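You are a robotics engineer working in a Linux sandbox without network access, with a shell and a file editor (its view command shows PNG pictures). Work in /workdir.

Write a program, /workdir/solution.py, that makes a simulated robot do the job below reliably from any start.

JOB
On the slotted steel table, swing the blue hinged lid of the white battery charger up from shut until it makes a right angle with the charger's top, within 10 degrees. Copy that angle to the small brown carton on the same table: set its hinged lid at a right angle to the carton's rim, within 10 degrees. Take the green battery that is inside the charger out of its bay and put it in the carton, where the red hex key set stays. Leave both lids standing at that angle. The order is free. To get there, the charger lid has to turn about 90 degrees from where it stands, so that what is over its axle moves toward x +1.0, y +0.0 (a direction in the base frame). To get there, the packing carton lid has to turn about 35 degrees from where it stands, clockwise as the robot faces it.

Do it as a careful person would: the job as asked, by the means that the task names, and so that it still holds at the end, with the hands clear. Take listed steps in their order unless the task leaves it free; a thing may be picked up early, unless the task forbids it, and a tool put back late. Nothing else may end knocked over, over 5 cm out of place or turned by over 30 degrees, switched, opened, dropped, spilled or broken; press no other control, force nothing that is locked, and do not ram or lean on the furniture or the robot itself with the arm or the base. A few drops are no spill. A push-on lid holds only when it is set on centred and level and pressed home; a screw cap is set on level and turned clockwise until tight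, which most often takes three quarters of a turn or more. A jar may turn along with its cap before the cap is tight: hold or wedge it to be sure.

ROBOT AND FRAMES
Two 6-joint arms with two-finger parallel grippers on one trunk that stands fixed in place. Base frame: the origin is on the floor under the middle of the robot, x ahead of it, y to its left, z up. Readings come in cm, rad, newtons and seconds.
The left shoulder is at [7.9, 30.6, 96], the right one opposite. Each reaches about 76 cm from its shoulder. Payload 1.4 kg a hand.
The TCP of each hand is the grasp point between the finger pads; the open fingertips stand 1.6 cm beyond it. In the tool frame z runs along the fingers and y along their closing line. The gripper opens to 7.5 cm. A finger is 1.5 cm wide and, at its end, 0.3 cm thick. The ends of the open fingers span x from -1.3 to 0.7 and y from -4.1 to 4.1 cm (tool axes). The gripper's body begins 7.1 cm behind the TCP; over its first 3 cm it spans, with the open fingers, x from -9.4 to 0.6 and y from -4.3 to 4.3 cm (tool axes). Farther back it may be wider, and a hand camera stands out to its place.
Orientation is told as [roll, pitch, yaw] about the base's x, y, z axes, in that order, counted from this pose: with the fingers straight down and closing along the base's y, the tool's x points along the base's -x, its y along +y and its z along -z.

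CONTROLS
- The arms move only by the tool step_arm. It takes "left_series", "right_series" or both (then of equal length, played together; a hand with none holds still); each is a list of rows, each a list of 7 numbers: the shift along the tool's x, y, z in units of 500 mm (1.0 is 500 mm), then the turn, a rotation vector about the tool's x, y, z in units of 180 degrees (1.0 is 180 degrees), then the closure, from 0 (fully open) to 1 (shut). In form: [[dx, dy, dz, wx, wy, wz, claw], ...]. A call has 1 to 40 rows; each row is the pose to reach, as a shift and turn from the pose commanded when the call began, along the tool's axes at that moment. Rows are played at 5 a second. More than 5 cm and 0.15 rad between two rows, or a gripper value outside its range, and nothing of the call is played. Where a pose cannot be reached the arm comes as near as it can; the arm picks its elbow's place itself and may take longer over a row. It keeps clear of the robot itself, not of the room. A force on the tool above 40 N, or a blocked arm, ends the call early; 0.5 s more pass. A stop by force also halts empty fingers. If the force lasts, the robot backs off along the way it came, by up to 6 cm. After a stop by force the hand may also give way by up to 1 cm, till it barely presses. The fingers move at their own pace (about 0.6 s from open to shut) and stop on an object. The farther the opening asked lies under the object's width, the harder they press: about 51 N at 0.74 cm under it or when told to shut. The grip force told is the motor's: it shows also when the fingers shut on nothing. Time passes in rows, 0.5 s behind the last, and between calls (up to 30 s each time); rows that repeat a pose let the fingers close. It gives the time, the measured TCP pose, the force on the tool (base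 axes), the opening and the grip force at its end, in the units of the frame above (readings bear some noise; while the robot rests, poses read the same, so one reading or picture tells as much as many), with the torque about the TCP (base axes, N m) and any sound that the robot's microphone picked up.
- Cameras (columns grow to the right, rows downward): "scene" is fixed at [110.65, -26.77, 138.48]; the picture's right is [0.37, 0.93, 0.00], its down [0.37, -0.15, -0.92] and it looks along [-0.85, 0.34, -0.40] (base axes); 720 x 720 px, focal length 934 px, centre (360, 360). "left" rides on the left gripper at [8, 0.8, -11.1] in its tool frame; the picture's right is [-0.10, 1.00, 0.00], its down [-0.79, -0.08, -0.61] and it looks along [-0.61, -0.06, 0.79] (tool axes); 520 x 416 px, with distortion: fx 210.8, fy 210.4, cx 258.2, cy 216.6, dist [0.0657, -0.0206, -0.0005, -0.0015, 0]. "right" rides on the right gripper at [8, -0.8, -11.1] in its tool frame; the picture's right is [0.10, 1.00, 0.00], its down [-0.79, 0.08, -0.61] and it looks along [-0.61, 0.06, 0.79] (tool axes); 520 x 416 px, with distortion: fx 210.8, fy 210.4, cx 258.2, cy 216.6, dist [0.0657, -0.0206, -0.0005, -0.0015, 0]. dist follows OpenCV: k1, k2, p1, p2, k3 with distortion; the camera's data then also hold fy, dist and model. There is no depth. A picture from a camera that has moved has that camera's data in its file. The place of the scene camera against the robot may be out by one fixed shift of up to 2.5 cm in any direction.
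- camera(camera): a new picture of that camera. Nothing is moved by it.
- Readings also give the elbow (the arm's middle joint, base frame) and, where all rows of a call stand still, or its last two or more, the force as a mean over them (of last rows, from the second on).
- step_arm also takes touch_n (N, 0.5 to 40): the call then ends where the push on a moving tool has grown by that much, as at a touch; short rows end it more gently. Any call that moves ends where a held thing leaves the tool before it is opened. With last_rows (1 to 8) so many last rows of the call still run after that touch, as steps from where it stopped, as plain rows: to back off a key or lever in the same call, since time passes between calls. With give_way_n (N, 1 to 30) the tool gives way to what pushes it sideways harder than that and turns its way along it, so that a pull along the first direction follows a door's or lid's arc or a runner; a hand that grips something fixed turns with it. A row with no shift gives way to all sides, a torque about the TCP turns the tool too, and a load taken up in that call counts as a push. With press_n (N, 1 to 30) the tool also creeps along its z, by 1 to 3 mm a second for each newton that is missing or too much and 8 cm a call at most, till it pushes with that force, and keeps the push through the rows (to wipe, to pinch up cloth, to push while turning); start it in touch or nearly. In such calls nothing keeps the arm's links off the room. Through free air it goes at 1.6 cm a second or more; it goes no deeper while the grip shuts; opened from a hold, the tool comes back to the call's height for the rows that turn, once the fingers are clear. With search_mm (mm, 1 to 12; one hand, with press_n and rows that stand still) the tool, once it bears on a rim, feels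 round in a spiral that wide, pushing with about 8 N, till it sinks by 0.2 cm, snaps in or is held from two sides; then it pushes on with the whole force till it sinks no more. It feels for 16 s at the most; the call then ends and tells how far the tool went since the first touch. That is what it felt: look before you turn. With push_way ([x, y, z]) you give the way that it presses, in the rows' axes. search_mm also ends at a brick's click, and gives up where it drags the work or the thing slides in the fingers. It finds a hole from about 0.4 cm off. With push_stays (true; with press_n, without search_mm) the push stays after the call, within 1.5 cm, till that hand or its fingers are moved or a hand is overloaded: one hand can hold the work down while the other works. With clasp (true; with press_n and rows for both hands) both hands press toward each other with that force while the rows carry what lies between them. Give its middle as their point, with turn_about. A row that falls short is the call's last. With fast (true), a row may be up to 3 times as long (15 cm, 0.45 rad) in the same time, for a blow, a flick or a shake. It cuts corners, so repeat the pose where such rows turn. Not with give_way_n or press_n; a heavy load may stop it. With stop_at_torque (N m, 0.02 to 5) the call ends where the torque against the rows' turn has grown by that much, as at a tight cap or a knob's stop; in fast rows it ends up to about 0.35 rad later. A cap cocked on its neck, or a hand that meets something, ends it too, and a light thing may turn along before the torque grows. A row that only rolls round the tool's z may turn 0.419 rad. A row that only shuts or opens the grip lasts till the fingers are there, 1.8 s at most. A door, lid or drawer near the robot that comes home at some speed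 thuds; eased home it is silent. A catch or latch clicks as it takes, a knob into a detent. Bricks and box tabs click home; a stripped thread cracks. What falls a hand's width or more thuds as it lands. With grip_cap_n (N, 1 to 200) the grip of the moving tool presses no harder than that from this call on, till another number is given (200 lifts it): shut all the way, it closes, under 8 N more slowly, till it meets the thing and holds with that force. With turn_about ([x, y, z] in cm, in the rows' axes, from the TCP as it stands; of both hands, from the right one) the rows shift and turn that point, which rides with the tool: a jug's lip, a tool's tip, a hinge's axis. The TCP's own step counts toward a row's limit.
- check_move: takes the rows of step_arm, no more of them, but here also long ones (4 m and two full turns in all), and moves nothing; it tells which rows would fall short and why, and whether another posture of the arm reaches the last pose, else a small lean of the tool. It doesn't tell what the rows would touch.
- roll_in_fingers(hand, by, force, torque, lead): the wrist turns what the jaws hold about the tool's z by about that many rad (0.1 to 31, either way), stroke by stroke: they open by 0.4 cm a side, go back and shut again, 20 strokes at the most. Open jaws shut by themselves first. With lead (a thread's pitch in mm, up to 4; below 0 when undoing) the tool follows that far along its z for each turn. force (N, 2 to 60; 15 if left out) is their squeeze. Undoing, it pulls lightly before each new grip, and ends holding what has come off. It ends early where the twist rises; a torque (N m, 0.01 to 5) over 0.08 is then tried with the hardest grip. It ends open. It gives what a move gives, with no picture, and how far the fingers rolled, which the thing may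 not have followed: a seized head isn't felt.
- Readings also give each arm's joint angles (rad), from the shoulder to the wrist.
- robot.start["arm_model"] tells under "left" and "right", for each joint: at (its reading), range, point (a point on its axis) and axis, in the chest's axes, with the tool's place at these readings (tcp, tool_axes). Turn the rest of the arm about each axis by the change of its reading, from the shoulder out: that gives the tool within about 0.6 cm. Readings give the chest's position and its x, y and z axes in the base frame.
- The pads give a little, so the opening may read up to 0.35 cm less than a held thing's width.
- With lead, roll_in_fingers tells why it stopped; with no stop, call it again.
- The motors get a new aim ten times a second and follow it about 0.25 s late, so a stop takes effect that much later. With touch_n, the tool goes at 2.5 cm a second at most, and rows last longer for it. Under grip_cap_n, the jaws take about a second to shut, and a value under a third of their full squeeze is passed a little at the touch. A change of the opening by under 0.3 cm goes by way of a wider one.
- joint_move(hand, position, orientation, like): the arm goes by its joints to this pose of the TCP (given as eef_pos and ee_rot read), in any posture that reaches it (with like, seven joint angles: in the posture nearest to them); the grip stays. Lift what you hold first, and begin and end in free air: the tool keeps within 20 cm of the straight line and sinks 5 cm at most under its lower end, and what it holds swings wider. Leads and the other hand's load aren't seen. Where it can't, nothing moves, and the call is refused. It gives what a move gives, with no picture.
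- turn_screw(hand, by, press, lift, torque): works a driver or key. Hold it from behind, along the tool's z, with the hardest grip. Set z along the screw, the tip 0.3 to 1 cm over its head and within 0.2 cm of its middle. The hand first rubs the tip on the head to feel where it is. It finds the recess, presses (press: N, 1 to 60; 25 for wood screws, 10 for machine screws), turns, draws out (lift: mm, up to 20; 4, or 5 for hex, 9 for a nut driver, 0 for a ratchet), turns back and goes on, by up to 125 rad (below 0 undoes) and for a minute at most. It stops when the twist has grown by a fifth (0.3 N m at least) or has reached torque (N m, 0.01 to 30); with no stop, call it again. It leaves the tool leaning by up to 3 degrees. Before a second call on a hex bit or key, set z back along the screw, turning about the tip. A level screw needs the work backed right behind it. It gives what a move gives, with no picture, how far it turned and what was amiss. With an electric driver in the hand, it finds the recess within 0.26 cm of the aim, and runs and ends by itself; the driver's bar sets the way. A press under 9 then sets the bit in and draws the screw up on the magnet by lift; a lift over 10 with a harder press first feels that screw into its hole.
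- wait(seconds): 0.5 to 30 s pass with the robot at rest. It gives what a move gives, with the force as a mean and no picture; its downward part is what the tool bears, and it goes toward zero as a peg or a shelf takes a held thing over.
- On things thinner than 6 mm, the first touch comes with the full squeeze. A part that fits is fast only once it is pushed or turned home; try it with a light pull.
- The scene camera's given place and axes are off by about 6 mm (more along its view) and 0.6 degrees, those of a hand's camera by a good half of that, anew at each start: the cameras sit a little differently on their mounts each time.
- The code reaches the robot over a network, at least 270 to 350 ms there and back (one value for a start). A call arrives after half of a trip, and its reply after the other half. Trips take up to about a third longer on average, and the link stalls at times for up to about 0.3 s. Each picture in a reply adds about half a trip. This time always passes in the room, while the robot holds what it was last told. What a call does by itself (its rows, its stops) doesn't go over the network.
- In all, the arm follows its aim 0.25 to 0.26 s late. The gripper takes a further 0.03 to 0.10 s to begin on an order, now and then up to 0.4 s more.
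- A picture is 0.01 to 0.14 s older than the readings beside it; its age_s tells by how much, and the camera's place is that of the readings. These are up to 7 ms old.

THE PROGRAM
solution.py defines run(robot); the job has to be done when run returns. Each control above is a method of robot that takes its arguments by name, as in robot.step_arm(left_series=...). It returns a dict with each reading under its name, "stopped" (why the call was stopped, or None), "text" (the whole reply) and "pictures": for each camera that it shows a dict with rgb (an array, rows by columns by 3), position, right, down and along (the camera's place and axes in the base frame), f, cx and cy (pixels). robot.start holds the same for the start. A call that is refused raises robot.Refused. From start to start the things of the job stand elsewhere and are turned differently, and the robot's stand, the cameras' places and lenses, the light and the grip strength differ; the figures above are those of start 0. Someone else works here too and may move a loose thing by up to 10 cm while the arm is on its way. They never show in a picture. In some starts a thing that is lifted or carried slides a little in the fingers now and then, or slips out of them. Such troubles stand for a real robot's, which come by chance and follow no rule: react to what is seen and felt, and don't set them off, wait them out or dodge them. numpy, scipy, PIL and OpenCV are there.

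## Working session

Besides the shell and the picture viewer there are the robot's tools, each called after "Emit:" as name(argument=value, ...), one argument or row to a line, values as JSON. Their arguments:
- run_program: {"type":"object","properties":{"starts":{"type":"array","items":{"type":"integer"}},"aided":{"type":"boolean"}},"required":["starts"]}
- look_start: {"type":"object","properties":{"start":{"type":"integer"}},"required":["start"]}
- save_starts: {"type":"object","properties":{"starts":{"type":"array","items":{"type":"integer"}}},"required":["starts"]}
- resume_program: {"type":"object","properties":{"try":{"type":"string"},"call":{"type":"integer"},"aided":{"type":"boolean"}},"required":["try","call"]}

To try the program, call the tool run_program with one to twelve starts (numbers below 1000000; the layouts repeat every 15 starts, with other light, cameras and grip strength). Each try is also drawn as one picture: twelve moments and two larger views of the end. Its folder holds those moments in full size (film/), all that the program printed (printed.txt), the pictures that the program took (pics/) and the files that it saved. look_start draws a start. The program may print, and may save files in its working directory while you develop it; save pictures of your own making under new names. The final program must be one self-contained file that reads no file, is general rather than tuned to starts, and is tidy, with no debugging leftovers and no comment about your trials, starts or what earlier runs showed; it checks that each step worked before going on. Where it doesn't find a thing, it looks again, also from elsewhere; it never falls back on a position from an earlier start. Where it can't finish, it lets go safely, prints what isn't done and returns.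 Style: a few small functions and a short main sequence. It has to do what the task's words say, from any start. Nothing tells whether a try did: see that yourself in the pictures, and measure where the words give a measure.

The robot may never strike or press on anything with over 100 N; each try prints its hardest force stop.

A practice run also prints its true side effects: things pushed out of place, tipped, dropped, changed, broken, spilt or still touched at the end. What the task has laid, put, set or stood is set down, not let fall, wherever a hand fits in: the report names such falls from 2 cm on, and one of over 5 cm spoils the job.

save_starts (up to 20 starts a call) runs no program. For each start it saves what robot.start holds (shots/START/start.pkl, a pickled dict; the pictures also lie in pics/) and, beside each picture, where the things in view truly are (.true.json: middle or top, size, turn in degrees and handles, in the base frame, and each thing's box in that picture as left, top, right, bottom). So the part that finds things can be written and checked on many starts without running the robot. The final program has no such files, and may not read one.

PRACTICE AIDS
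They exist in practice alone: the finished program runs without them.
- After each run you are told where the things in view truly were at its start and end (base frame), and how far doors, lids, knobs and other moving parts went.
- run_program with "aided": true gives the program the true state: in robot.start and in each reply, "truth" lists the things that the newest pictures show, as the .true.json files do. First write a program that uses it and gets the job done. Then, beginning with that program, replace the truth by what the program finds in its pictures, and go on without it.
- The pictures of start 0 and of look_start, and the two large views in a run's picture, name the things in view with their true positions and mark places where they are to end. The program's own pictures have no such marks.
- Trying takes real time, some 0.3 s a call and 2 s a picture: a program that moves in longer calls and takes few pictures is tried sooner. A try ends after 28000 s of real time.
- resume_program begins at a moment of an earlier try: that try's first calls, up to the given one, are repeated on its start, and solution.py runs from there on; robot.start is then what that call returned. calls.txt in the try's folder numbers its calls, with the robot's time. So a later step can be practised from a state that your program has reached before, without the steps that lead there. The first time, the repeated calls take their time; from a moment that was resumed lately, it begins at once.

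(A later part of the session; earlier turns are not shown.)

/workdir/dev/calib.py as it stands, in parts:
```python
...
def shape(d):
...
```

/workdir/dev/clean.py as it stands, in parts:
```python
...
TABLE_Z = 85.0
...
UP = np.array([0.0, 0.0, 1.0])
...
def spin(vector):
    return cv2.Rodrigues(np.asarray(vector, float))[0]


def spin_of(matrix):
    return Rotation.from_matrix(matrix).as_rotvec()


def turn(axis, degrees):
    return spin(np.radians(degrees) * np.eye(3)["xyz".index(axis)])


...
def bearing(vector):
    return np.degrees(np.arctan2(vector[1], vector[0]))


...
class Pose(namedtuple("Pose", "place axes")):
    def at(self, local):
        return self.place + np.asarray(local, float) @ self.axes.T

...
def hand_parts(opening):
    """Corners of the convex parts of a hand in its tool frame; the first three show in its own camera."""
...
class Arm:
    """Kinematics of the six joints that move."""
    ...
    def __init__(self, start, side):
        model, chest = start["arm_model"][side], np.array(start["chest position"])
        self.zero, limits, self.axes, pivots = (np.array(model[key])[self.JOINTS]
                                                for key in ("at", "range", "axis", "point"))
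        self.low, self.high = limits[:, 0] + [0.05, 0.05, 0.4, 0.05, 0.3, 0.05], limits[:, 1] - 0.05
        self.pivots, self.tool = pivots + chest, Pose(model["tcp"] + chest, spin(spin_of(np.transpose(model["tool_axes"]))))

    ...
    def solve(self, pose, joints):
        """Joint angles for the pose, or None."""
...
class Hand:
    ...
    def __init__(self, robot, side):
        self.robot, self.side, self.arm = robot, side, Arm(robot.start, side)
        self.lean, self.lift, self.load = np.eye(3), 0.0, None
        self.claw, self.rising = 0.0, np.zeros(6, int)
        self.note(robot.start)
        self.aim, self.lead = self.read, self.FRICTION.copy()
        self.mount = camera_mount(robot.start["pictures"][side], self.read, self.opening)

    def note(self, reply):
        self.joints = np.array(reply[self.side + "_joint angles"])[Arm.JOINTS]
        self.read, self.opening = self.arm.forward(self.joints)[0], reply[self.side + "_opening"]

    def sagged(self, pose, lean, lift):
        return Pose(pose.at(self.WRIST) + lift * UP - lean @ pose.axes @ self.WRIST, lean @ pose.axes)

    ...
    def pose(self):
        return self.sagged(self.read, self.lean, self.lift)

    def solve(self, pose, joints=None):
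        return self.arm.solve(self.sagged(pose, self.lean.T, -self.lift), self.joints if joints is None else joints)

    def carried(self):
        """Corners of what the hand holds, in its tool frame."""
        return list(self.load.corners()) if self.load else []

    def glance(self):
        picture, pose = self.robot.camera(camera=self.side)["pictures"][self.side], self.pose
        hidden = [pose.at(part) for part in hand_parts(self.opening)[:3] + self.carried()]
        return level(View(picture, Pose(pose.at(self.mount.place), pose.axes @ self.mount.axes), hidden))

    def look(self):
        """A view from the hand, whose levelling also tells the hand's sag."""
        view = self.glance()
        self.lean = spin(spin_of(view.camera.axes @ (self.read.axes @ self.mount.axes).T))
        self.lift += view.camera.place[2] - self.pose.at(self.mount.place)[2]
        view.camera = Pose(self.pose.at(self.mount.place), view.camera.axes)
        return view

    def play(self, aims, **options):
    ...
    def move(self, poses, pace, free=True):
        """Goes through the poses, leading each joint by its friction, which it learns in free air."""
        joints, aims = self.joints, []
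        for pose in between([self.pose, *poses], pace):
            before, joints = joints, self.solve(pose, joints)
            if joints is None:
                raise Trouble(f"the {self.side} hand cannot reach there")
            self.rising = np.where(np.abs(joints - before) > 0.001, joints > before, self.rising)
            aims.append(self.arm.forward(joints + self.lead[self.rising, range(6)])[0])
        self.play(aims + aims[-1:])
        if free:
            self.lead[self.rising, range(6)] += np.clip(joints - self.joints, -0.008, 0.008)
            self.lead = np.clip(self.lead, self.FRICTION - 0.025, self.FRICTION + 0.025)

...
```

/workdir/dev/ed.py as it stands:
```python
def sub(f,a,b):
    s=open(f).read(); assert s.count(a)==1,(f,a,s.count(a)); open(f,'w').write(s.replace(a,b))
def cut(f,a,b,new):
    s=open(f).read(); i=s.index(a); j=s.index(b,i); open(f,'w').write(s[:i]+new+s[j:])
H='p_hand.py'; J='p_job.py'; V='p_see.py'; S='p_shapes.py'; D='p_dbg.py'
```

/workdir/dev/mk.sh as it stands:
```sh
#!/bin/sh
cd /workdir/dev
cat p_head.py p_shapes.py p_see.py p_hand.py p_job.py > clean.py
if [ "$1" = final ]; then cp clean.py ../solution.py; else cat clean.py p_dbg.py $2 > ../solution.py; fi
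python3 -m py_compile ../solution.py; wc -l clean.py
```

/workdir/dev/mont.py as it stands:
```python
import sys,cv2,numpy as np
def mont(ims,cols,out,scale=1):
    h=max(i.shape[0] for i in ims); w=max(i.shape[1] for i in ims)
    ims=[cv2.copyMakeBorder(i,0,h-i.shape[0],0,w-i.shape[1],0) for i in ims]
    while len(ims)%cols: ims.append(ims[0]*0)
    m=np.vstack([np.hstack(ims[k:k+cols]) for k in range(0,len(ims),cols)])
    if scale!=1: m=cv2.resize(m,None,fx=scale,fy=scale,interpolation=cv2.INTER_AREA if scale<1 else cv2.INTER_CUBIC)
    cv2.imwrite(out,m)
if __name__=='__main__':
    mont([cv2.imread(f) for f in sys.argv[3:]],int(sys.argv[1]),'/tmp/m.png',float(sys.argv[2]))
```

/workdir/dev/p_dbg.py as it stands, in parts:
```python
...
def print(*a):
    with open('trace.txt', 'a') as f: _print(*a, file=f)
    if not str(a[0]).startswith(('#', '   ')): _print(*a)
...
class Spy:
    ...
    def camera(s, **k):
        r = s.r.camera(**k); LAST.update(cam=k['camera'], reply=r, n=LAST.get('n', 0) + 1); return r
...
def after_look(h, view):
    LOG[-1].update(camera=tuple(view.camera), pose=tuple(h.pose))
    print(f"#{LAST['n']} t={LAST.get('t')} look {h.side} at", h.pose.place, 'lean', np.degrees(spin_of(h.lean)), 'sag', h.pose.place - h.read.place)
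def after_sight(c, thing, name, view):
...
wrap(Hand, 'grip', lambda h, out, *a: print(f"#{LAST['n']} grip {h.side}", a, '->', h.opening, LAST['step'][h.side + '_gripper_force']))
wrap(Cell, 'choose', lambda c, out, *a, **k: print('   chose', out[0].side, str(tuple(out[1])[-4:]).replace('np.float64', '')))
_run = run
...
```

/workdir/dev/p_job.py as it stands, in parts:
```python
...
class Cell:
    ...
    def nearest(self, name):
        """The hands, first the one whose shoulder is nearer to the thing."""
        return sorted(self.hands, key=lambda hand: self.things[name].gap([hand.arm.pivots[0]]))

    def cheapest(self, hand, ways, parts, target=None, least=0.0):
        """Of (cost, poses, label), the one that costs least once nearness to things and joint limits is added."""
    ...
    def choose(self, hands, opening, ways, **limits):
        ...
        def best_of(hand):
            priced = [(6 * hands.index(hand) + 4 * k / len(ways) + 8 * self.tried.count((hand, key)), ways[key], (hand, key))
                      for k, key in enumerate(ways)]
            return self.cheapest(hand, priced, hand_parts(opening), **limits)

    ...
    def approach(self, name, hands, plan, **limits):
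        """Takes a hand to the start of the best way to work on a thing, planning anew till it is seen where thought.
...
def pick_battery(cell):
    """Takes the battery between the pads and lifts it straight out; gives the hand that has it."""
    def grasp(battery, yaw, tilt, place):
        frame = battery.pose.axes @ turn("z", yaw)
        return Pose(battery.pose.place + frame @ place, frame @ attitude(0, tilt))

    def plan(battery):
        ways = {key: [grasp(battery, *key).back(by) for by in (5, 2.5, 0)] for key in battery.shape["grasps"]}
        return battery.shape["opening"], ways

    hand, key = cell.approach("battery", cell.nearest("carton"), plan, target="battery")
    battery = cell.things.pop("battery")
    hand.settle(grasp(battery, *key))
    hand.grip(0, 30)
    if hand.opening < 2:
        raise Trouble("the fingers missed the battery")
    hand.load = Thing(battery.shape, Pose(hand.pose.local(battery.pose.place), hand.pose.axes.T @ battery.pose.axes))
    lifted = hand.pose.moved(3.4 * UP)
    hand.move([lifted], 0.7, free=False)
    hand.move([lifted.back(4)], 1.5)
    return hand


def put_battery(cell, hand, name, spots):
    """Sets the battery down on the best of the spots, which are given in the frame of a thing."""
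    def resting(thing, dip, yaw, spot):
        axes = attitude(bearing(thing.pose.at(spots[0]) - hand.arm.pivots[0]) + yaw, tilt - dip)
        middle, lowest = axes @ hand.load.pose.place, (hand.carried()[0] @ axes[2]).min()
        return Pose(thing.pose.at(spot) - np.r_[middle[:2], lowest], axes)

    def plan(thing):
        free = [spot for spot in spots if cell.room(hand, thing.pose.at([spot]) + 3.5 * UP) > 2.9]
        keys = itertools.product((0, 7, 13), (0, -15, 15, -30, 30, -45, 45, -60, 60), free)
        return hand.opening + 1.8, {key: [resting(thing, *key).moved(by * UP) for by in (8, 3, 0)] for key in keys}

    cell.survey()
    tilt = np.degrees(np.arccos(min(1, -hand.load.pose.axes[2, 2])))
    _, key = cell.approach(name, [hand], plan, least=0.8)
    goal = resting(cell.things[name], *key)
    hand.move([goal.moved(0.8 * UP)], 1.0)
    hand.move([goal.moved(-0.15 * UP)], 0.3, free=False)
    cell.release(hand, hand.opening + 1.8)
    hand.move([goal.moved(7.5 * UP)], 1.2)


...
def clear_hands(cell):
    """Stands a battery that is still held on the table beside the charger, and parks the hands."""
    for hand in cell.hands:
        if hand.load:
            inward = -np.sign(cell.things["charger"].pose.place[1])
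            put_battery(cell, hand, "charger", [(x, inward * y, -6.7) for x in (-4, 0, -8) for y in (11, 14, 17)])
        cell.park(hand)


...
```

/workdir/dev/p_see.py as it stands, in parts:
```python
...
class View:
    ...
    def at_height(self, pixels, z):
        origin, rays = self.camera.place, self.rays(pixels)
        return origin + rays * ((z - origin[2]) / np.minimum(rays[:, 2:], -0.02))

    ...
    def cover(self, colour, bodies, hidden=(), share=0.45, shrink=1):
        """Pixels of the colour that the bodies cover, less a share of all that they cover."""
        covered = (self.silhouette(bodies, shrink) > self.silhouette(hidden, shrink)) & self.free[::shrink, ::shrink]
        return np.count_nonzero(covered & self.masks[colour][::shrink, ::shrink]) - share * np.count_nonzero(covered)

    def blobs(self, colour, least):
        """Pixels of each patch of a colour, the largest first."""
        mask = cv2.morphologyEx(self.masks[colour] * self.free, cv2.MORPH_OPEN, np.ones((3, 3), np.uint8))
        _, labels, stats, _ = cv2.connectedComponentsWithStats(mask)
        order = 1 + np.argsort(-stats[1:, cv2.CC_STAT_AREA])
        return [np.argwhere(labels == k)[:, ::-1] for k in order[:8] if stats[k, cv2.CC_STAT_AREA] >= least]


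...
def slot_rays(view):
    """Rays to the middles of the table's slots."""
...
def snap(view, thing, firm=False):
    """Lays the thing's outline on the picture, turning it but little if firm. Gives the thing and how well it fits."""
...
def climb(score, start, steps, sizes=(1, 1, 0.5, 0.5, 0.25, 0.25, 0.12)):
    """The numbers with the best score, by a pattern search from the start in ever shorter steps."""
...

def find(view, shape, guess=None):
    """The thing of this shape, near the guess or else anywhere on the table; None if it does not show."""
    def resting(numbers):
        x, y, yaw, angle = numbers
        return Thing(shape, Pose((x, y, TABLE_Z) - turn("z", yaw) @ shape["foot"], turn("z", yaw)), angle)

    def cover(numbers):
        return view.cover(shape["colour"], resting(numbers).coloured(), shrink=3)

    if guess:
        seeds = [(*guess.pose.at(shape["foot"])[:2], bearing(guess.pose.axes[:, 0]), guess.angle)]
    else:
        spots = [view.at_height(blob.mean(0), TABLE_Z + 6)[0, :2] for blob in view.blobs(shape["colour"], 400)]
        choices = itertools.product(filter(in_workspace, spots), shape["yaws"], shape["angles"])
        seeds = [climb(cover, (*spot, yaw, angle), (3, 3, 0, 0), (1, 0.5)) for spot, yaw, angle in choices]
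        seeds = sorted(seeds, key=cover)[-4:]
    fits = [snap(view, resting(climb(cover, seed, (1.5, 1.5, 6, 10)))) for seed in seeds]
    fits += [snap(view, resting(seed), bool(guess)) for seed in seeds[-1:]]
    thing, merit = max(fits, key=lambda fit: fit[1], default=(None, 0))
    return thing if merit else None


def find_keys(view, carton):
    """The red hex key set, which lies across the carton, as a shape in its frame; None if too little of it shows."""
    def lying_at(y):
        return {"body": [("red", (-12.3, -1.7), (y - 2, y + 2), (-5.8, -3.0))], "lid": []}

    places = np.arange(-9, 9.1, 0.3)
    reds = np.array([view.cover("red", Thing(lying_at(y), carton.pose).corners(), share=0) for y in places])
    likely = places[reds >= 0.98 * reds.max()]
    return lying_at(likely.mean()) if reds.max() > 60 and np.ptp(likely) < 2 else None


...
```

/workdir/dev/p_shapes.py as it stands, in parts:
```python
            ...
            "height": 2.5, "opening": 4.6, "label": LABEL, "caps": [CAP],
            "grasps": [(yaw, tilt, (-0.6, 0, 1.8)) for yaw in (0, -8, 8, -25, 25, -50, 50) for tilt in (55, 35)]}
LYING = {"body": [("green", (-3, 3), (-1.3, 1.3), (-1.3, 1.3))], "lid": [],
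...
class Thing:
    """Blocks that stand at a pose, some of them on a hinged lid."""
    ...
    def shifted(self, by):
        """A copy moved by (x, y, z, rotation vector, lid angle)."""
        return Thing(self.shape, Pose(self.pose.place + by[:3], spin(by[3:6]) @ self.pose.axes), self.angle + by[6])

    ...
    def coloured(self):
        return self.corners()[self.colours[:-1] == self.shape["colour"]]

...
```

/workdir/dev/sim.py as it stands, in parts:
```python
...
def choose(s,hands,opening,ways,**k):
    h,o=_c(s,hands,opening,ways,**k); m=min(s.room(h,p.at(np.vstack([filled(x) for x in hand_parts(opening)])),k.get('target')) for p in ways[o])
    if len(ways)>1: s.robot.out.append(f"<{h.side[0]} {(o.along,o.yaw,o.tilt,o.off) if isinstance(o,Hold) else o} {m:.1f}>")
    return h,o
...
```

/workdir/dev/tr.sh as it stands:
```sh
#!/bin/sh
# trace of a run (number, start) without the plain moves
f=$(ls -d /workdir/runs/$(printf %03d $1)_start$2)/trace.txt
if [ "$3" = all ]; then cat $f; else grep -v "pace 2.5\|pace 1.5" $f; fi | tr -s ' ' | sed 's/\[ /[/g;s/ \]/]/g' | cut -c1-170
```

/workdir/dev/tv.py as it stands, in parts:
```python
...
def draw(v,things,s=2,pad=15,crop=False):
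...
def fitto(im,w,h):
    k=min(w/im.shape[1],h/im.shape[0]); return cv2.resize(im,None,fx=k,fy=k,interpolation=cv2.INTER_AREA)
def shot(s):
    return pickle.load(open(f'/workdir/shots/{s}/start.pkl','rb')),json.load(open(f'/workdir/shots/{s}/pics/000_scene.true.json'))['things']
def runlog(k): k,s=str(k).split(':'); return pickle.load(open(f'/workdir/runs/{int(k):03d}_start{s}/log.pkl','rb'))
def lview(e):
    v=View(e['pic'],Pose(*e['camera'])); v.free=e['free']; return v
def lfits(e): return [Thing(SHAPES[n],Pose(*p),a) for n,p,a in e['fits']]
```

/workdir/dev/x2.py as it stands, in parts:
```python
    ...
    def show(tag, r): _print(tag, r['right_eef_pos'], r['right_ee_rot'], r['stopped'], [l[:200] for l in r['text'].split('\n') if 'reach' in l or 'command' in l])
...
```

```bash
cd /workdir/dev; cat > /tmp/q.py <<'E'
import sys; sys.path.insert(0,'/workdir/dev')
from tv import *
L=runlog('14:122'); ims=[]
g=[t for e in L if e['n']==27 for t in lfits(e)][1]
for e in L:
    if e['n'] in (29,35):
        v=lview(e); ims.append(fitto(draw(v,[g]),780,624))
        m=(v.masks['brown']*160+ (v.free==0)*60).astype(np.uint8); ims.append(fitto(np.dstack([m]*3),780,624))
        print(len(slot_rays(v)))
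        log=np.log(v.rgb+3)
        for u,w in ((100,60),(260,75),(400,220),(330,130),(200,120)): print(v.rgb[w,u],log[w,u,0]-log[w,u,1],log[w,u,2]-log[w,u,1])
mont(ims,2,'/tmp/m.png')
E
python3 /tmp/q.py
```

```text
23
[23.05 26.   23.86] -0.107233286 -0.0764935
[279.91 247.   189.83] 0.12365723 -0.25964928
[259.05 221.   170.31] 0.15689373 -0.25659227
[147.09 107.    73.76] 0.3107438 -0.35976124
[158.07 118.    83.53] 0.2860179 -0.33535242
12
[118.33  98.    75.74] 0.18338871 -0.24901342
[256.56 214.   168.18] 0.17910862 -0.23718405
[224.49 189.   147.02] 0.1696291 -0.24674034
[131.6   95.    67.94] 0.3173399 -0.32313156
[147.08 111.    77.96] 0.2749858 -0.34219313
```

View /tmp/m.png

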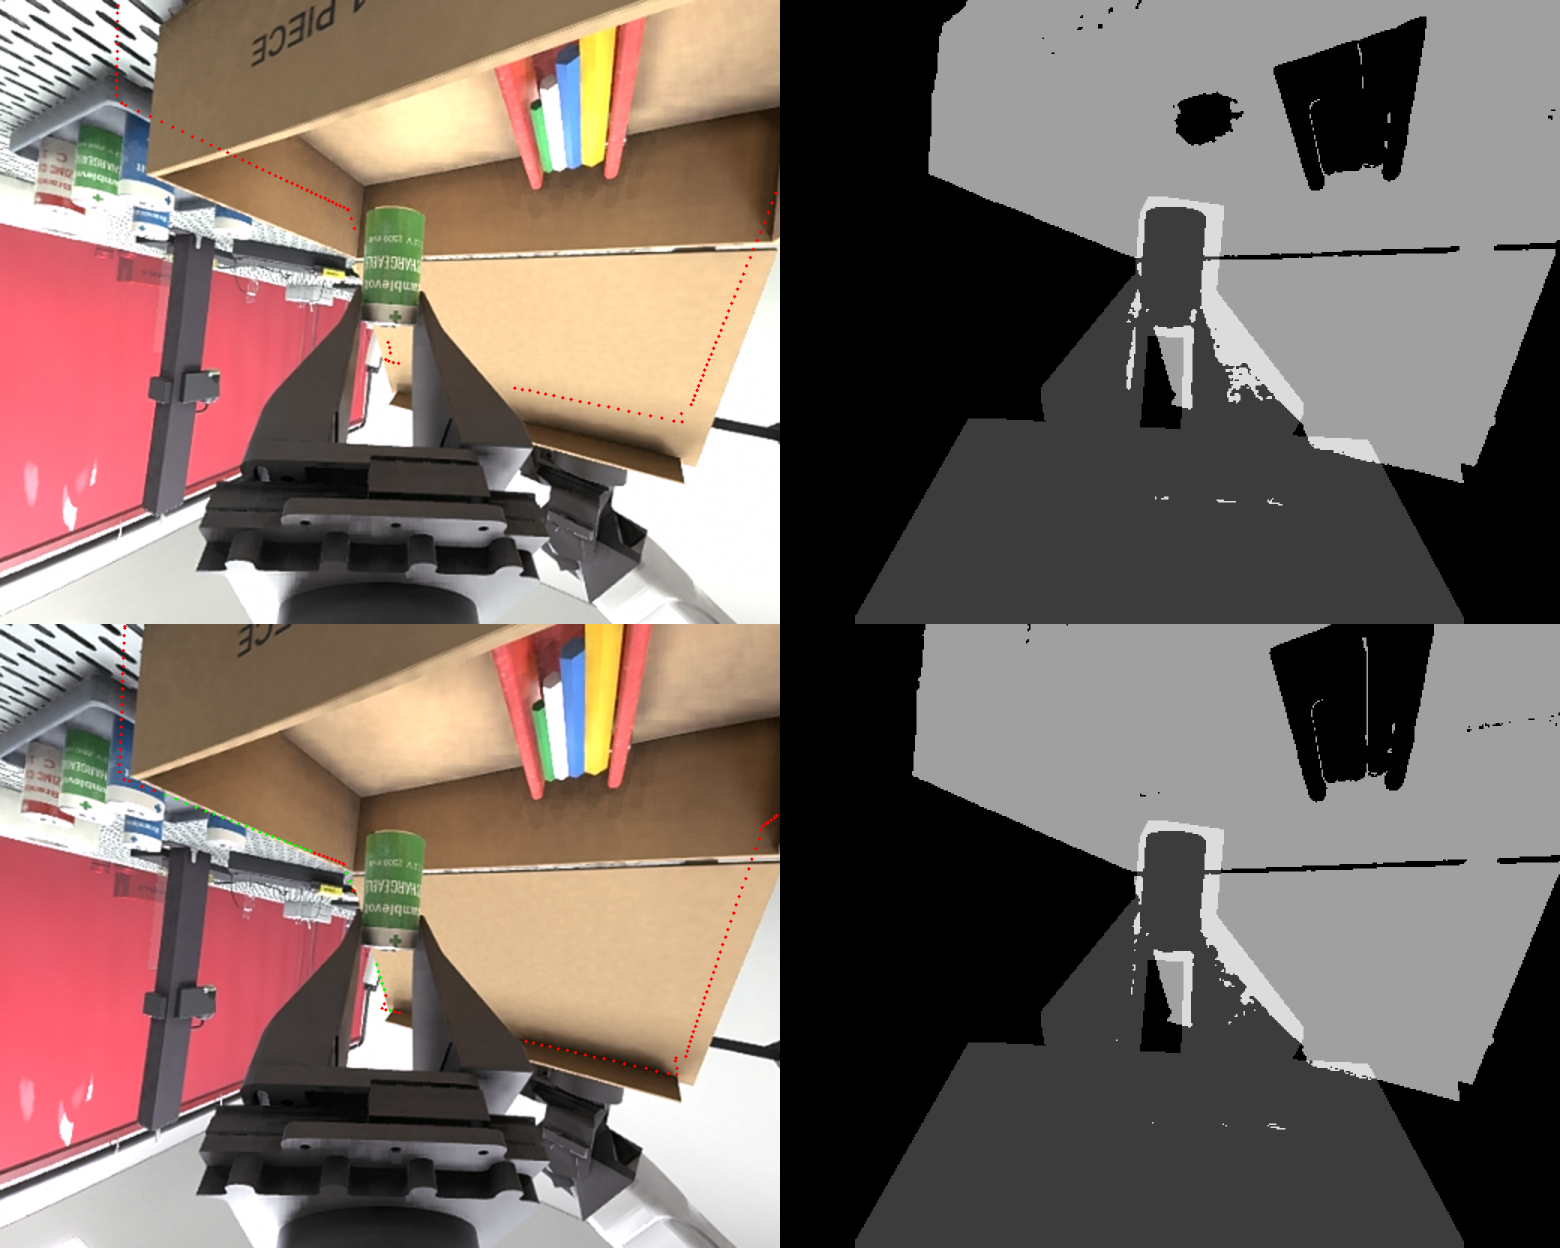

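```bash
cd /workdir/dev; ./tr.sh 14 122 all | sed -n '/^#26/,/^#36/p'; cat > /tmp/q.py <<'E'
import sys; sys.path.insert(0,'/workdir/dev')
from tv import *
L=runlog('14:122'); st,T=shot(2); a=Arm(st,'right')
g=[t for e in L if e['n']==27 for t in lfits(e)][1]
for e in L:
    if e['n'] in (29,32,35):
        v=lview(e); p=Pose(*e['pose']); print(e['n'],p.place,e['pic']['position'],e['pic'].get('age_s'),v.camera.place,np.degrees(np.arcsin(v.camera.axes[2])),a.solve(p,a.zero))
        def cov(b): return v.cover('brown',g.shifted(b).coloured(),shrink=3)
        b=climb(cov,np.zeros(7),(1.5,1.5,1,0,0,.1,10)); th,m=snap(v,g.shifted(b)); print(b,th.pose.place,np.degrees(spin_of(th.pose.axes@g.pose.axes.T)),th.angle,m)
E
python3 /tmp/q.py
```

```text
#26 t=64.8 move right pace 1.5 to [50.22 -14.51 96.33] err [-0.21 -0. -0.52] F [4.5, 0.7, 0.0] open 2.49
#27 scene charger [58.31 -16.57 91.75] yaw -0.5 angle 88.9 merit 65 | true [60. -17. 91.7] yaw -1.0 angle 86.9
#27 scene carton [48.67 25.31 91.21] yaw 94.6 angle 124.4 merit 179 | true [50. 24.7 91.1] yaw 94.0 angle 125.0 keys [1.5 5.4]
 chose right (0, 15, (-7, -2, -5.8))
#28 t=79.8 move right pace 2.5 to [51.06 18.13 97.85] err [0.1 -0.13 0.63] F [-12.2, -12.3, -5.0] open 2.49
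#29 t=79.8 look right at [51.16 18.01 98.48] lean [-2.73 4.55 -0.54] sag [-1.13 -0.86 -1.93]
#29 right carton NOT SEEN
#30 scene charger [58.32 -16.56 91.77] yaw -0.5 angle 88.9 merit 72 | true [60. -17. 91.7] yaw -1.0 angle 86.9
#30 scene carton [48.67 25.32 91.2] yaw 94.5 angle 124.3 merit 165 | true [50. 24.7 91.1] yaw 94.0 angle 125.0 keys [1.2 5.4]
#31 t=95.4 move right pace 2.5 to [51.07 18.15 97.84] err [-0.21 -0.06 -0.36] F [-5.3, -6.0, -1.9] open 2.49
#32 t=95.4 look right at [50.86 18.1 97.48] lean [-2.73 4.55 -0.54] sag [-1.18 -0.88 -1.89]
#32 right carton NOT SEEN
#33 scene charger [58.32 -16.58 91.77] yaw -0.5 angle 89.0 merit 72 | true [60. -17. 91.7] yaw -1.0 angle 86.9
#33 scene carton [48.66 25.3 91.19] yaw 94.6 angle 124.4 merit 164 | true [50. 24.7 91.1] yaw 94.0 angle 125.0 keys [1.2 5.4]
#34 t=110.5 move right pace 2.5 to [51.07 18.13 97.83] err [-0.14 -0.22 -1.05] F [8.7, 8.1, 2.1] open 2.49
#35 t=110.5 look right at [50.92 17.91 96.78] lean [-2.73 4.55 -0.54] sag [-1.2 -0.89 -1.86]
#35 right carton [46.75 41.9 91.1] yaw 91.5 angle 204.4 merit 39 | true [50. 24.7 91.1] yaw 94.0 angle 125.0 keys [1.5 7.8]
stow_battery: the right hand does not find the carton
#36 grip right (0, 30) -> 2.49 28.0
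29 [51.16 18.01 98.48] [45.83  6.61 98.44] 0.024 [44.7   5.56 97.91] [-4.9  83.65  4.03] [ 0.77  0.98  0.64  0.55  1.36 -0.14]
[ 0.    0.75  2.5   0.    0.    0.08 -6.2 ] [48.17 26.22 93.94] [-0.09 -0.04  0.79] 117.74720471026399 47.4
32 [50.86 18.1  97.48] [45.64  6.86 98.18] 0.044 [44.32  5.69 97.34] [-4.61 84.84  2.32] [ 0.78  1.01  0.61  0.59  1.38 -0.14]
[ 0.   -0.18 -0.5   0.    0.    0.15 -8.7 ] [48.41 25.62 90.73] [0.14 0.   3.88] 113.55427085922899 0.0
35 [50.92 17.91 96.78] [45.81  6.61 97.67] 0.026 [44.49  5.45 96.81] [-4.34 85.38  1.6 ] [ 0.78  1.02  0.61  0.59  1.37 -0.15]
[-0.18 -0.2  -0.25  0.    0.    0.09 -6.2 ] [48.32 25.43 91.07] [ 0.16 -0.13  1.84] 118.01613638183433 0.0
```

```bash
cd /workdir/dev; cat > /tmp/q.py <<'E'
import sys; sys.path.insert(0,'/workdir/dev')
from tv import *
for k in sys.argv[1:]:
  L=runlog(k); print(k)
  for e in L:
    if e['cam']!='scene':
        p=e['pic']; A=np.column_stack([p['right'],p['down'],p['along']]); c=Pose(*e['camera'])
        print(e['n'],np.array(p['position']),np.degrees(np.arcsin(A[2])),'mine-theirs',c.place-p['position'],np.degrees(spin_of(c.axes@A.T)))
E
python3 /tmp/q.py 14:122 | head -14; cd ../runs/014_start122; ls pics | head -50; sed -n 27,36p calls.txt
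```

```text
14:122
4 [ 34.55 -17.48 104.92] [-3.53 84.38 -4.34] mine-theirs [-1.67 -0.92 -0.44] [-2.52  4.54 -0.14]
6 [ 34.87 -17.01 104.99] [-2.29 87.57 -0.99] mine-theirs [-1.65 -0.96 -0.52] [-2.59  4.56 -0.09]
8 [ 32.67 -16.85  93.82] [-2.21 76.51 13.29] mine-theirs [-1.56 -1.04 -0.96] [-2.99  4.46 -0.35]
13 [ 44.65 -17.17 102.45] [-2.17 87.08 -2.02] mine-theirs [-1.61 -1.12 -0.44] [-2.11  4.87 -0.15]
18 [ 35.07 -16.67 105.01] [-1.62 88.19 -1.03] mine-theirs [-1.65 -0.91 -0.58] [-2.53  4.57 -0.16]
19 [ 35.06 -16.67 105.  ] [-1.62 88.19 -1.03] mine-theirs [-1.62 -0.91 -0.62] [-2.53  4.49 -0.11]
22 [ 37.08 -16.36  94.25] [-2.97 81.69  7.76] mine-theirs [-1.59 -1.01 -0.76] [-2.71  4.51 -0.37]
29 [45.83  6.61 98.44] [-7.27 79.48  7.54] mine-theirs [-1.13 -1.05 -0.53] [-2.01  3.76 -0.48]
32 [45.64  6.86 98.18] [-7.31 79.93  6.89] mine-theirs [-1.32 -1.17 -0.84] [-2.77  4.55 -0.51]
35 [45.81  6.61 97.67] [-7.07 80.61  6.15] mine-theirs [-1.32 -1.16 -0.86] [-2.77  4.55 -0.44]
41 [43.62 -9.1  99.42] [-4.11 85.87  0.52] mine-theirs [-1.44 -1.21 -0.66] [-3.42  4.18  0.04]
48 [ 22.03 -38.9  109.91] [ -1.09  67.68 -22.29] mine-theirs [-1.76  0.17  0.02] [1.41 5.25 0.14]
51 [37.85  0.22 98.29] [  3.2   72.52 -17.16] mine-theirs [-0.5   1.35  0.23] [ 3.77  0.49 -0.38]
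000_left.json
000_left.png
000_right.json
000_right.png
000_scene.json
000_scene.png
001_scene.json
001_scene.png
005_right.json
005_right.png
008_right.json
008_right.png
010_right.json
010_right.png
017_right.json
017_right.png
018_scene.json
018_scene.png
023_right.json
023_right.png
024_right.json
024_right.png
028_right.json
028_right.png
035_scene.json
035_scene.png
038_right.json
038_right.png
039_scene.json
039_scene.png
041_right.json
041_right.png
042_scene.json
042_scene.png
044_right.json
044_right.png
050_scene.json
050_scene.png
053_right.json
053_right.png
062_right.json
062_right.png
066_left.json
066_left.png
068_left.json
068_left.png
076_scene.json
076_scene.png
078_left.json
078_left.png
27 65.1 s camera
28 79.8 s step_arm
29 80.1 s camera
30 91.1 s camera
31 95.4 s step_arm
32 95.7 s camera
33 105.9 s camera
34 110.5 s step_arm
35 110.8 s camera
36 114.5 s step_arm
```

```bash
cd /workdir/dev; python3 - <<'E'
from ed import *
sub(H,"[0.05, 0.05, 0.4, 0.05, 0.3, 0.05]","[0.05, 0.05, 0.55, 0.05, 0.3, 0.05]")
sub(H,"self.lean, self.lift, self.load = np.eye(3), 0.0, None","self.lean, self.lift, self.load = np.zeros(3), 0.0, None")
cut(H,"    def sagged","    def carried",'''    def heading(self, pose):
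        return turn("z", bearing(pose.at(self.WRIST) - self.arm.pivots[0]))

    def sagged(self, pose, sign):
        """The pose with the sag, which turns with the arm, added or taken off."""
        axes = spin(sign * self.heading(pose) @ self.lean) @ pose.axes
        return Pose(pose.at(self.WRIST) + sign * self.lift * UP - axes @ self.WRIST, axes)

    @property
    def pose(self):
        return self.sagged(self.read, 1)

    def solve(self, pose, joints):
        return self.arm.solve(self.sagged(pose, -1), joints)

''')
sub(H,'''        picture, pose = self.robot.camera(camera=self.side)["pictures"][self.side], self.pose
''','''        reply = self.robot.camera(camera=self.side)
        self.note(reply)
        picture, pose = reply["pictures"][self.side], self.pose
''')
sub(H,"self.lean = spin(spin_of(view.camera.axes @ (self.read.axes @ self.mount.axes).T))","self.lean = spin_of(view.camera.axes @ (self.read.axes @ self.mount.axes).T) @ self.heading(self.read)")
sub(H,"self.play(aims + aims[-1:])","self.play(aims + aims[-1:] * 3)")
sub(D,"np.degrees(spin_of(h.lean))","np.degrees(h.lean)")
sub(J,"least=0.8)","least=1.2)")
cut(V,"def find(view","def find_keys",'''def find(view, shape, guess=None):
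    """The thing of this shape, near the guess or else anywhere on the table; None if it does not show."""
    def resting(numbers):
        axes = turn("z", numbers[3])
        return Thing(shape, Pose(numbers[:3] - axes @ shape["foot"], axes), numbers[4])

    def cover(numbers):
        return view.cover(shape["colour"], resting(numbers).coloured(), shrink=3)

    if guess:
        seeds = [(*guess.pose.at(shape["foot"])[:2], TABLE_Z, bearing(guess.pose.axes[:, 0]), guess.angle)]
    else:
        spots = [view.at_height(blob.mean(0), TABLE_Z + 6)[0] - 6 * UP for blob in view.blobs(shape["colour"], 400)]
        choices = itertools.product(filter(in_workspace, spots), shape["yaws"], shape["angles"])
        seeds = [climb(cover, (*spot, yaw, angle), (3, 3, 0, 0, 0), (1, 0.5)) for spot, yaw, angle in choices]
        seeds = sorted(seeds, key=cover)[-4:]
    fits = [snap(view, resting(seed), bool(guess)) for seed in seeds[-1:]]
    for rise in (0, 1):
        fits += [snap(view, resting(climb(cover, seed, (1.5, 1.5, rise, 6, 10)))) for seed in seeds]
        if any(merit for _, merit in fits):
            return max(fits, key=lambda fit: fit[1])[0]
    return None


''')
E
./mk.sh dev; python3 sim.py 0 0 | sed 's/np.float64//g' | cut -c1-4,43-320
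```

```text
940 clean.py
0  <r (0, 55, (-0.6, 0, 1.8)) 0.4> r2.6 stow_battery: there is no room or reach for the hand l2.0 <r (7, 0, (-4, (14.0), -6.7)) 2.7> r2.9 r2.8 <r (0, 35, (-0.6, 0, 1.8)) 2.5> r2.6 stow_battery: there is no room or reach for the hand <r (0, 0, (-8, (14.0), -6.7)) 2.6> r6.0 r5.5 <l (
1  <r (0, 55, (-0.6, 0, 1.8)) 0.4> r2.6 <r (7, 30, (-5, -4, -5.8)) 2.7> r2.9 r5.5 l1.9 <l (9.3, -75, 68, 5) 3.7> l3.9 l3.0 l3.7 l2.4 minx 11 13s
2  <r (0, 55, (-0.6, 0, 1.8)) 0.4> r2.6 stow_battery: there is no room or reach for the hand l2.2 <r (7, 0, (-4, (14.0), -6.7)) 2.7> r2.9 r2.8 <r (0, 35, (-0.6, 0, 1.8)) 2.6> r2.6 stow_battery: there is no room or reach for the hand <r (0, 0, (-8, (14.0), -6.7)) 2.6> r6.0 r5.5 <l (
3  <r (0, 55, (-0.6, 0, 1.8)) 0.4> r2.6 <r (7, 15, (-7, -2, -5.8)) 1.3> r3.2 r6.9 l1.8 <l (9.3, -90, 73, 10) 4.1> l7.6 l3.8 l4.2 l8.2 minx 16 21s
4  <r (0, 55, (-0.6, 0, 1.8)) 0.4> r2.6 <r (7, 15, (-7, -3, -5.8)) 1.6> r2.8 r5.4 l1.8 <l (9.3, -90, 73, 10) 4.1> l7.6 l3.8 l4.2 l8.2 minx 16 19s
5  <r (0, 55, (-0.6, 0, 1.8)) 0.4> r2.6 <r (7, 0, (-5, -4, -5.8)) 2.7> r2.7 r5.5 l1.9 <l (9.3, -75, 73, 10) 5.5> l9.0 l3.7 l4.0 l8.1 minx 16 12s
6  <r (0, 55, (-0.6, 0, 1.8)) 0.4> r2.6 <r (7, 0, (-5, -4, -5.8)) 2.4> r2.5 r5.5 l1.9 <l (9.3, -62, 73, 10) 6.0> l9.0 l3.7 l3.8 l8.1 minx 16 10s
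7  <r (0, 55, (-0.6, 0, 1.8)) 0.4> r2.6 <r (7, 0, (-5, -5, -5.8)) 2.5> r2.4 r5.5 l2.0 <l (9.3, -75, 73, 10) 5.5> l9.0 l3.7 l4.0 l8.1 minx 16 12s
8  <r (0, 55, (-0.6, 0, 1.8)) 0.4> r2.6 stow_battery: there is no room or reach for the hand l2.6 <r (7, 0, (-4, (14.0), -6.7)) 3.0> r3.1 r3.6 <r (8, 35, (-0.6, 0, 1.8)) 2.6> r2.6 stow_battery: there is no room or reach for the hand <r (0, 0, (-8, (14.0), -6.7)) 2.6> r5.8 r5.9 <r (
9  <r (0, 55, (-0.6, 0, 1.8)) 0.4> r2.6 <r (13, 30, (-7, -3, -5.8)) 2.1> r3.0 r5.5 l1.9 <r (9.3, -90, 68, 10) 5.3> r7.7 r3.6 r4.1 r7.4 minx 16 14s
10  <r (0, 55, (-0.6, 0, 1.8)) 0.4> r2.6 <r (0, 30, (-7, -3, -5.8)) 1.4> r3.2 r6.8 l1.8 <l (9.3, -90, 73, 10) 4.1> l7.6 l3.8 l4.2 l8.2 minx 16 27s
11  <r (0, 55, (-0.6, 0, 1.8)) 0.4> r2.6 <r (7, -15, (-5, -4, -5.8)) 2.4> r2.5 r5.4 l2.0 <l (9.3, -62, 68, 10) 7.3> l9.0 l3.5 l3.7 l8.1 minx 16 11s
12  <r (0, 55, (-0.6, 0, 1.8)) 0.4> r2.6 <r (7, 15, (-5, -4, -5.8)) 2.6> r1.8 r5.3 l-0.1 <l (9.3, -90, 68, 10) 5.3> l5.3 l3.6 l4.1 l5.3 minx 12 13s
13  <r (0, 55, (-0.6, 0, 1.8)) 0.4> r2.6 <r (7, 15, (-5, -4, -5.8)) 2.3> r3.0 r5.5 l1.9 <l (9.3, -90, 68, 10) 5.3> l6.1 l3.6 l4.1 l6.1 minx 13 9s
14  <r (0, 55, (-0.6, 0, 1.8)) 0.4> r2.6 <r (7, 15, (-7, -3, -5.8)) 1.8> r1.8 r5.5 l2.4 <l (9.3, -90, 73, 10) 4.1> l7.6 l3.8 l4.2 l8.2 minx 16 14s
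```

```bash
cd /workdir/dev; python3 - <<'E'
from ed import *
sub(J,"for x in (-4, 0, -8) for y in (11, 14, 17)]","for x in (-9, -6) for y in (17, 14, 20, 11)]")
sub(S,"for tilt in (55, 35)]","for tilt in (55, 35, 45)]")
sub(J,'cell.approach("battery", cell.nearest("carton"), plan','cell.approach("battery", cell.nearest("carton" if cell.let_go else "charger"), plan')
sub(J,"6 * hands.index(hand)","15 * hands.index(hand)")
sub('sim.py',"    if len(ways)>1:","    cs=[round(s.cheapest(x,[(0,w,0) for w in ways.values()],hand_parts(opening),**k)[0]) if s.cheapest(x,[(0,w,0) for w in ways.values()],hand_parts(opening),**k)[0]<1e9 else 'X' for x in hands] if len(hands)>1 else ''\n    if len(ways)>1:")
sub('sim.py','{m:.1f}>','{m:.1f} {cs}>')
E
./mk.sh dev; python3 sim.py 0 0 0 2 8 1 9 | sed 's/np.float64//g;s/(-0.6, 0, 1.8)//g;s/there is no room or reach for the hand//g' | cut -c1-4,43-420
```

```text
940 clean.py
0  <.1 r3.8 <r (0, 55, ) 0.4 [54, 'X']> r2.6 stow_battery:  l2.0 <r (7, 0, (-9, (14.0), -6.7)) 3.0 > r3.2 r6.3 <l (0, 35, ) 2.6 [0, 0]> l1.7 <l (0, 45, (-7, -7, -5.8)) 2.2 > l2.5 l2.1 <l (9.3, -90, 68, 5) 3.1 [3, 0]> l2.2 l2.3 l4.1 l1.6 minx 10 61s
2  <.1 r3.8 <r (0, 55, ) 0.4 [54, 'X']> r2.6 stow_battery:  l2.2 <r (7, 0, (-9, (17.0), -6.7)) 3.0 > r3.2 r7.5 <l (0, 35, ) 2.6 [0, 0]> l2.2 <l (0, 15, (-7, -7, -5.8)) 2.2 > l2.5 l2.5 <l (9.3, -75, 68, 10) 5.7 [0, 'X']> l5.5 l3.5 l3.9 l5.7 minx 13 30s
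8  <.1 r3.8 <r (0, 55, ) 0.4 [54, 'X']> r2.6 stow_battery:  l2.6 <r (7, 0, (-9, (17.0), -6.7)) 3.0 > r3.2 r7.2 <l (-8, 45, ) 2.7 [0, 0]> l2.6 <l (7, 15, (-7, -2, -5.8)) 1.4 > l1.9 l1.9 <l (9.3, -90, 68, 10) 5.3 [0, 0]> l7.6 l3.6 l4.1 l7.9 minx 15 40s
1  <.1 r3.8 <r (0, 55, ) 0.4 [54, 'X']> r2.6 <r (7, 30, (-5, -4, -5.8)) 2.7 > r2.9 r5.5 l1.9 <l (9.3, -75, 68, 5) 3.7 [0, 0]> l3.9 l3.0 l3.7 l2.4 minx 11 16s
9  <.1 r3.8 <r (0, 55, ) 0.4 [54, 'X']> r2.6 <r (13, 30, (-7, -3, -5.8)) 2.1 > r3.0 r5.5 l1.9 <r (9.3, -90, 68, 10) 5.3 [0, 0]> r7.7 r3.6 r4.1 r7.4 minx 16 15s
```

```bash
cd /workdir/dev; python3 sim.py 10 1 | sed 's/np.float64//g;s/(-0.6, 0, 1.8)//g;s/there is no room or reach for the hand//g' | cut -c1-19,60-520
```

```text
0 [-9.97 -0.73] <r 3.8 <r (0, 55, ) 0.4 [54, 'X']> r2.6 <r (7, 45, (-7, -3, -5.8)) 1.7 > r1.9 r5.5 l2.5 <r (9.3, -50, 73, 10) 3.5 ['X', 0]> r6.4 r3.5 r3.8 r6.4 minx 10 18s
1 [ 9.51 -3.09] <r 3.8 <r (0, 55, ) 0.4 [54, 'X']> r2.6 <r (13, 15, (-7, -3, -5.8)) 2.0 > r3.0 r3.0 l1.9 <r (9.3, -62, 73, 10) 5.4 [0, 0]> r8.8 r3.7 r3.8 r8.0 minx 16 16s
2 [6.17 7.87] <r (08 <r (0, 55, ) 0.4 [54, 'X']> r2.6 stow_battery:  l-0.1 <r (7, 0, (-9, (17.0), -6.7)) 3.0 > r3.2 r7.5 <l (0, 35, ) 2.6 [0, 0]> l2.6 <l (0, 0, (-7, -2, -5.8)) 1.8 > l2.4 l2.8 <l (9.3, -90, 68, 10) 5.3 [0, 'X']> l7.7 l3.6 l4.1 l8.2 minx 16 25s
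3 [ 9.47 -3.2 ] <r 3.8 <r (0, 55, ) 0.4 [54, 'X']> r2.6 stow_battery:  l1.8 stow_battery:  stow_battery:  stow_battery:  stow_battery:  stow_battery:  stow_battery:  clear_hands:  clear_hands:  clear_hands:  clear_hands:  <l (9.3, -90, 73, 10) 4.1 [0, 1]> l7.6 l3.8 l4.2 r3.2 l8.2 clear_hands:  clear_hands:  clear_hands:  clear_hands:  Not done: putting the battery in the carton Not done: clearing the hands minx 16 18s
4 [-3.78  9.26] <r 3.8 <r (0, 55, ) 0.4 [54, 'X']> r2.6 <r (0, 15, (-5, -3, -5.8)) 1.5 > r3.2 r6.8 l-0.1 <l (9.3, -90, 68, 10) 5.3 [0, 'X']> l7.7 l3.6 l4.1 l8.2 minx 12 23s
5 [-8.86  4.65] <r 3.8 <r (0, 55, ) 0.4 [54, 'X']> r2.6 <r (7, 0, (-5, -4, -5.8)) 2.6 > r3.2 r5.5 l1.9 <l (9.3, -75, 73, 10) 5.5 [0, 11]> l9.0 l3.7 l4.0 l8.1 minx 16 15s
6 [ 4.67 -8.84] <r 3.8 <r (0, 45, ) 0.1 [106, 'X']> r1.6 <r (0, 0, (-5, -4, -5.8)) 2.7 > r2.0 r3.8 l1.9 <l (9.3, -75, 73, 10) 5.5 [0, 'X']> l9.0 l3.7 l4.0 l8.1 minx 16 12s
7 [-8.41  5.41] <r 3.8 <r (0, 55, ) 0.4 [54, 'X']> r2.6 <r (7, 0, (-5, -4, -5.8)) 2.8 > r3.2 r5.5 l2.5 <l (9.3, -75, 68, 10) 6.7 [0, 'X']> l8.1 l3.5 l3.9 l8.1 minx 15 15s
8 [-9.52 -3.05] <r 3.8 <r (0, 55, ) 0.4 [54, 'X']> r2.6 <r (7, 30, (-7, -4, -5.8)) 1.8 > r1.8 r5.5 l2.1 <l (9.3, -75, 68, 5) 5.0 [0, 0]> l2.3 l3.0 l3.8 l2.3 minx 9 24s
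9 [9.85 1.72] <r (08 <r (0, 55, ) 0.4 [54, 'X']> r2.6 stow_battery:  l1.9 stow_battery:  stow_battery:  stow_battery:  stow_battery:  stow_battery:  stow_battery:  clear_hands:  clear_hands:  clear_hands:  clear_hands:  <r (9.3, -90, 73, 10) 4.1 [0, 0]> r2.7 r1.0 r2.9 r7.4 clear_hands:  clear_hands:  clear_hands:  clear_hands:  Not done: putting the battery in the carton Not done: clearing the hands minx 16 32s
10 [  0.2 -10. ] <rr3.8 <r (0, 55, ) 0.4 [54, 'X']> r2.6 <r (7, 30, (-7, -3, -5.8)) 1.9 > r3.0 r5.5 l1.8 <l (9.3, -90, 73, 10) 4.1 [0, 0]> l7.6 l3.8 l4.2 l8.2 minx 16 18s
11 [-9.72 -2.36] <rr3.8 <r (0, 55, ) 0.4 [54, 'X']> r2.6 <r (7, -15, (-5, -4, -5.8)) 2.2 > r3.2 r5.5 l2.0 <l (9.3, -62, 73, 10) 6.0 [0, 0]> l9.0 l3.7 l3.8 l8.1 minx 16 15s
12 [-4.79  8.78] <rr3.8 <r (0, 55, ) 0.4 [54, 'X']> r2.6 <r (7, 0, (-7, -3, -5.8)) 1.6 > r2.1 r2.2 l-0.1 <l (9.3, -75, 68, 5) 2.9 [1, 'X']> l1.9 l3.0 l2.9 l0.2 minx 10 27s
13 [ 2.37 -9.72] <rr3.8 <r (0, 55, ) 0.4 [54, 'X']> r2.6 <r (7, 30, (-5, -4, -5.8)) 2.1 > r2.5 r5.5 l2.6 <r (9.3, -62, 73, 10) 4.4 [0, 0]> r7.5 r3.7 r3.8 r7.5 minx 15 15s
14 [-3.27  9.45] <rr3.8 <r (0, 55, ) 0.4 [54, 'X']> r2.6 <r (0, 0, (-5, -5, -5.8)) 1.5 > r3.2 r3.8 l-0.1 <l (9.3, -75, 68, 10) 6.7 [0, 'X']> l7.2 l3.5 l3.9 l7.2 minx 14 28s
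```

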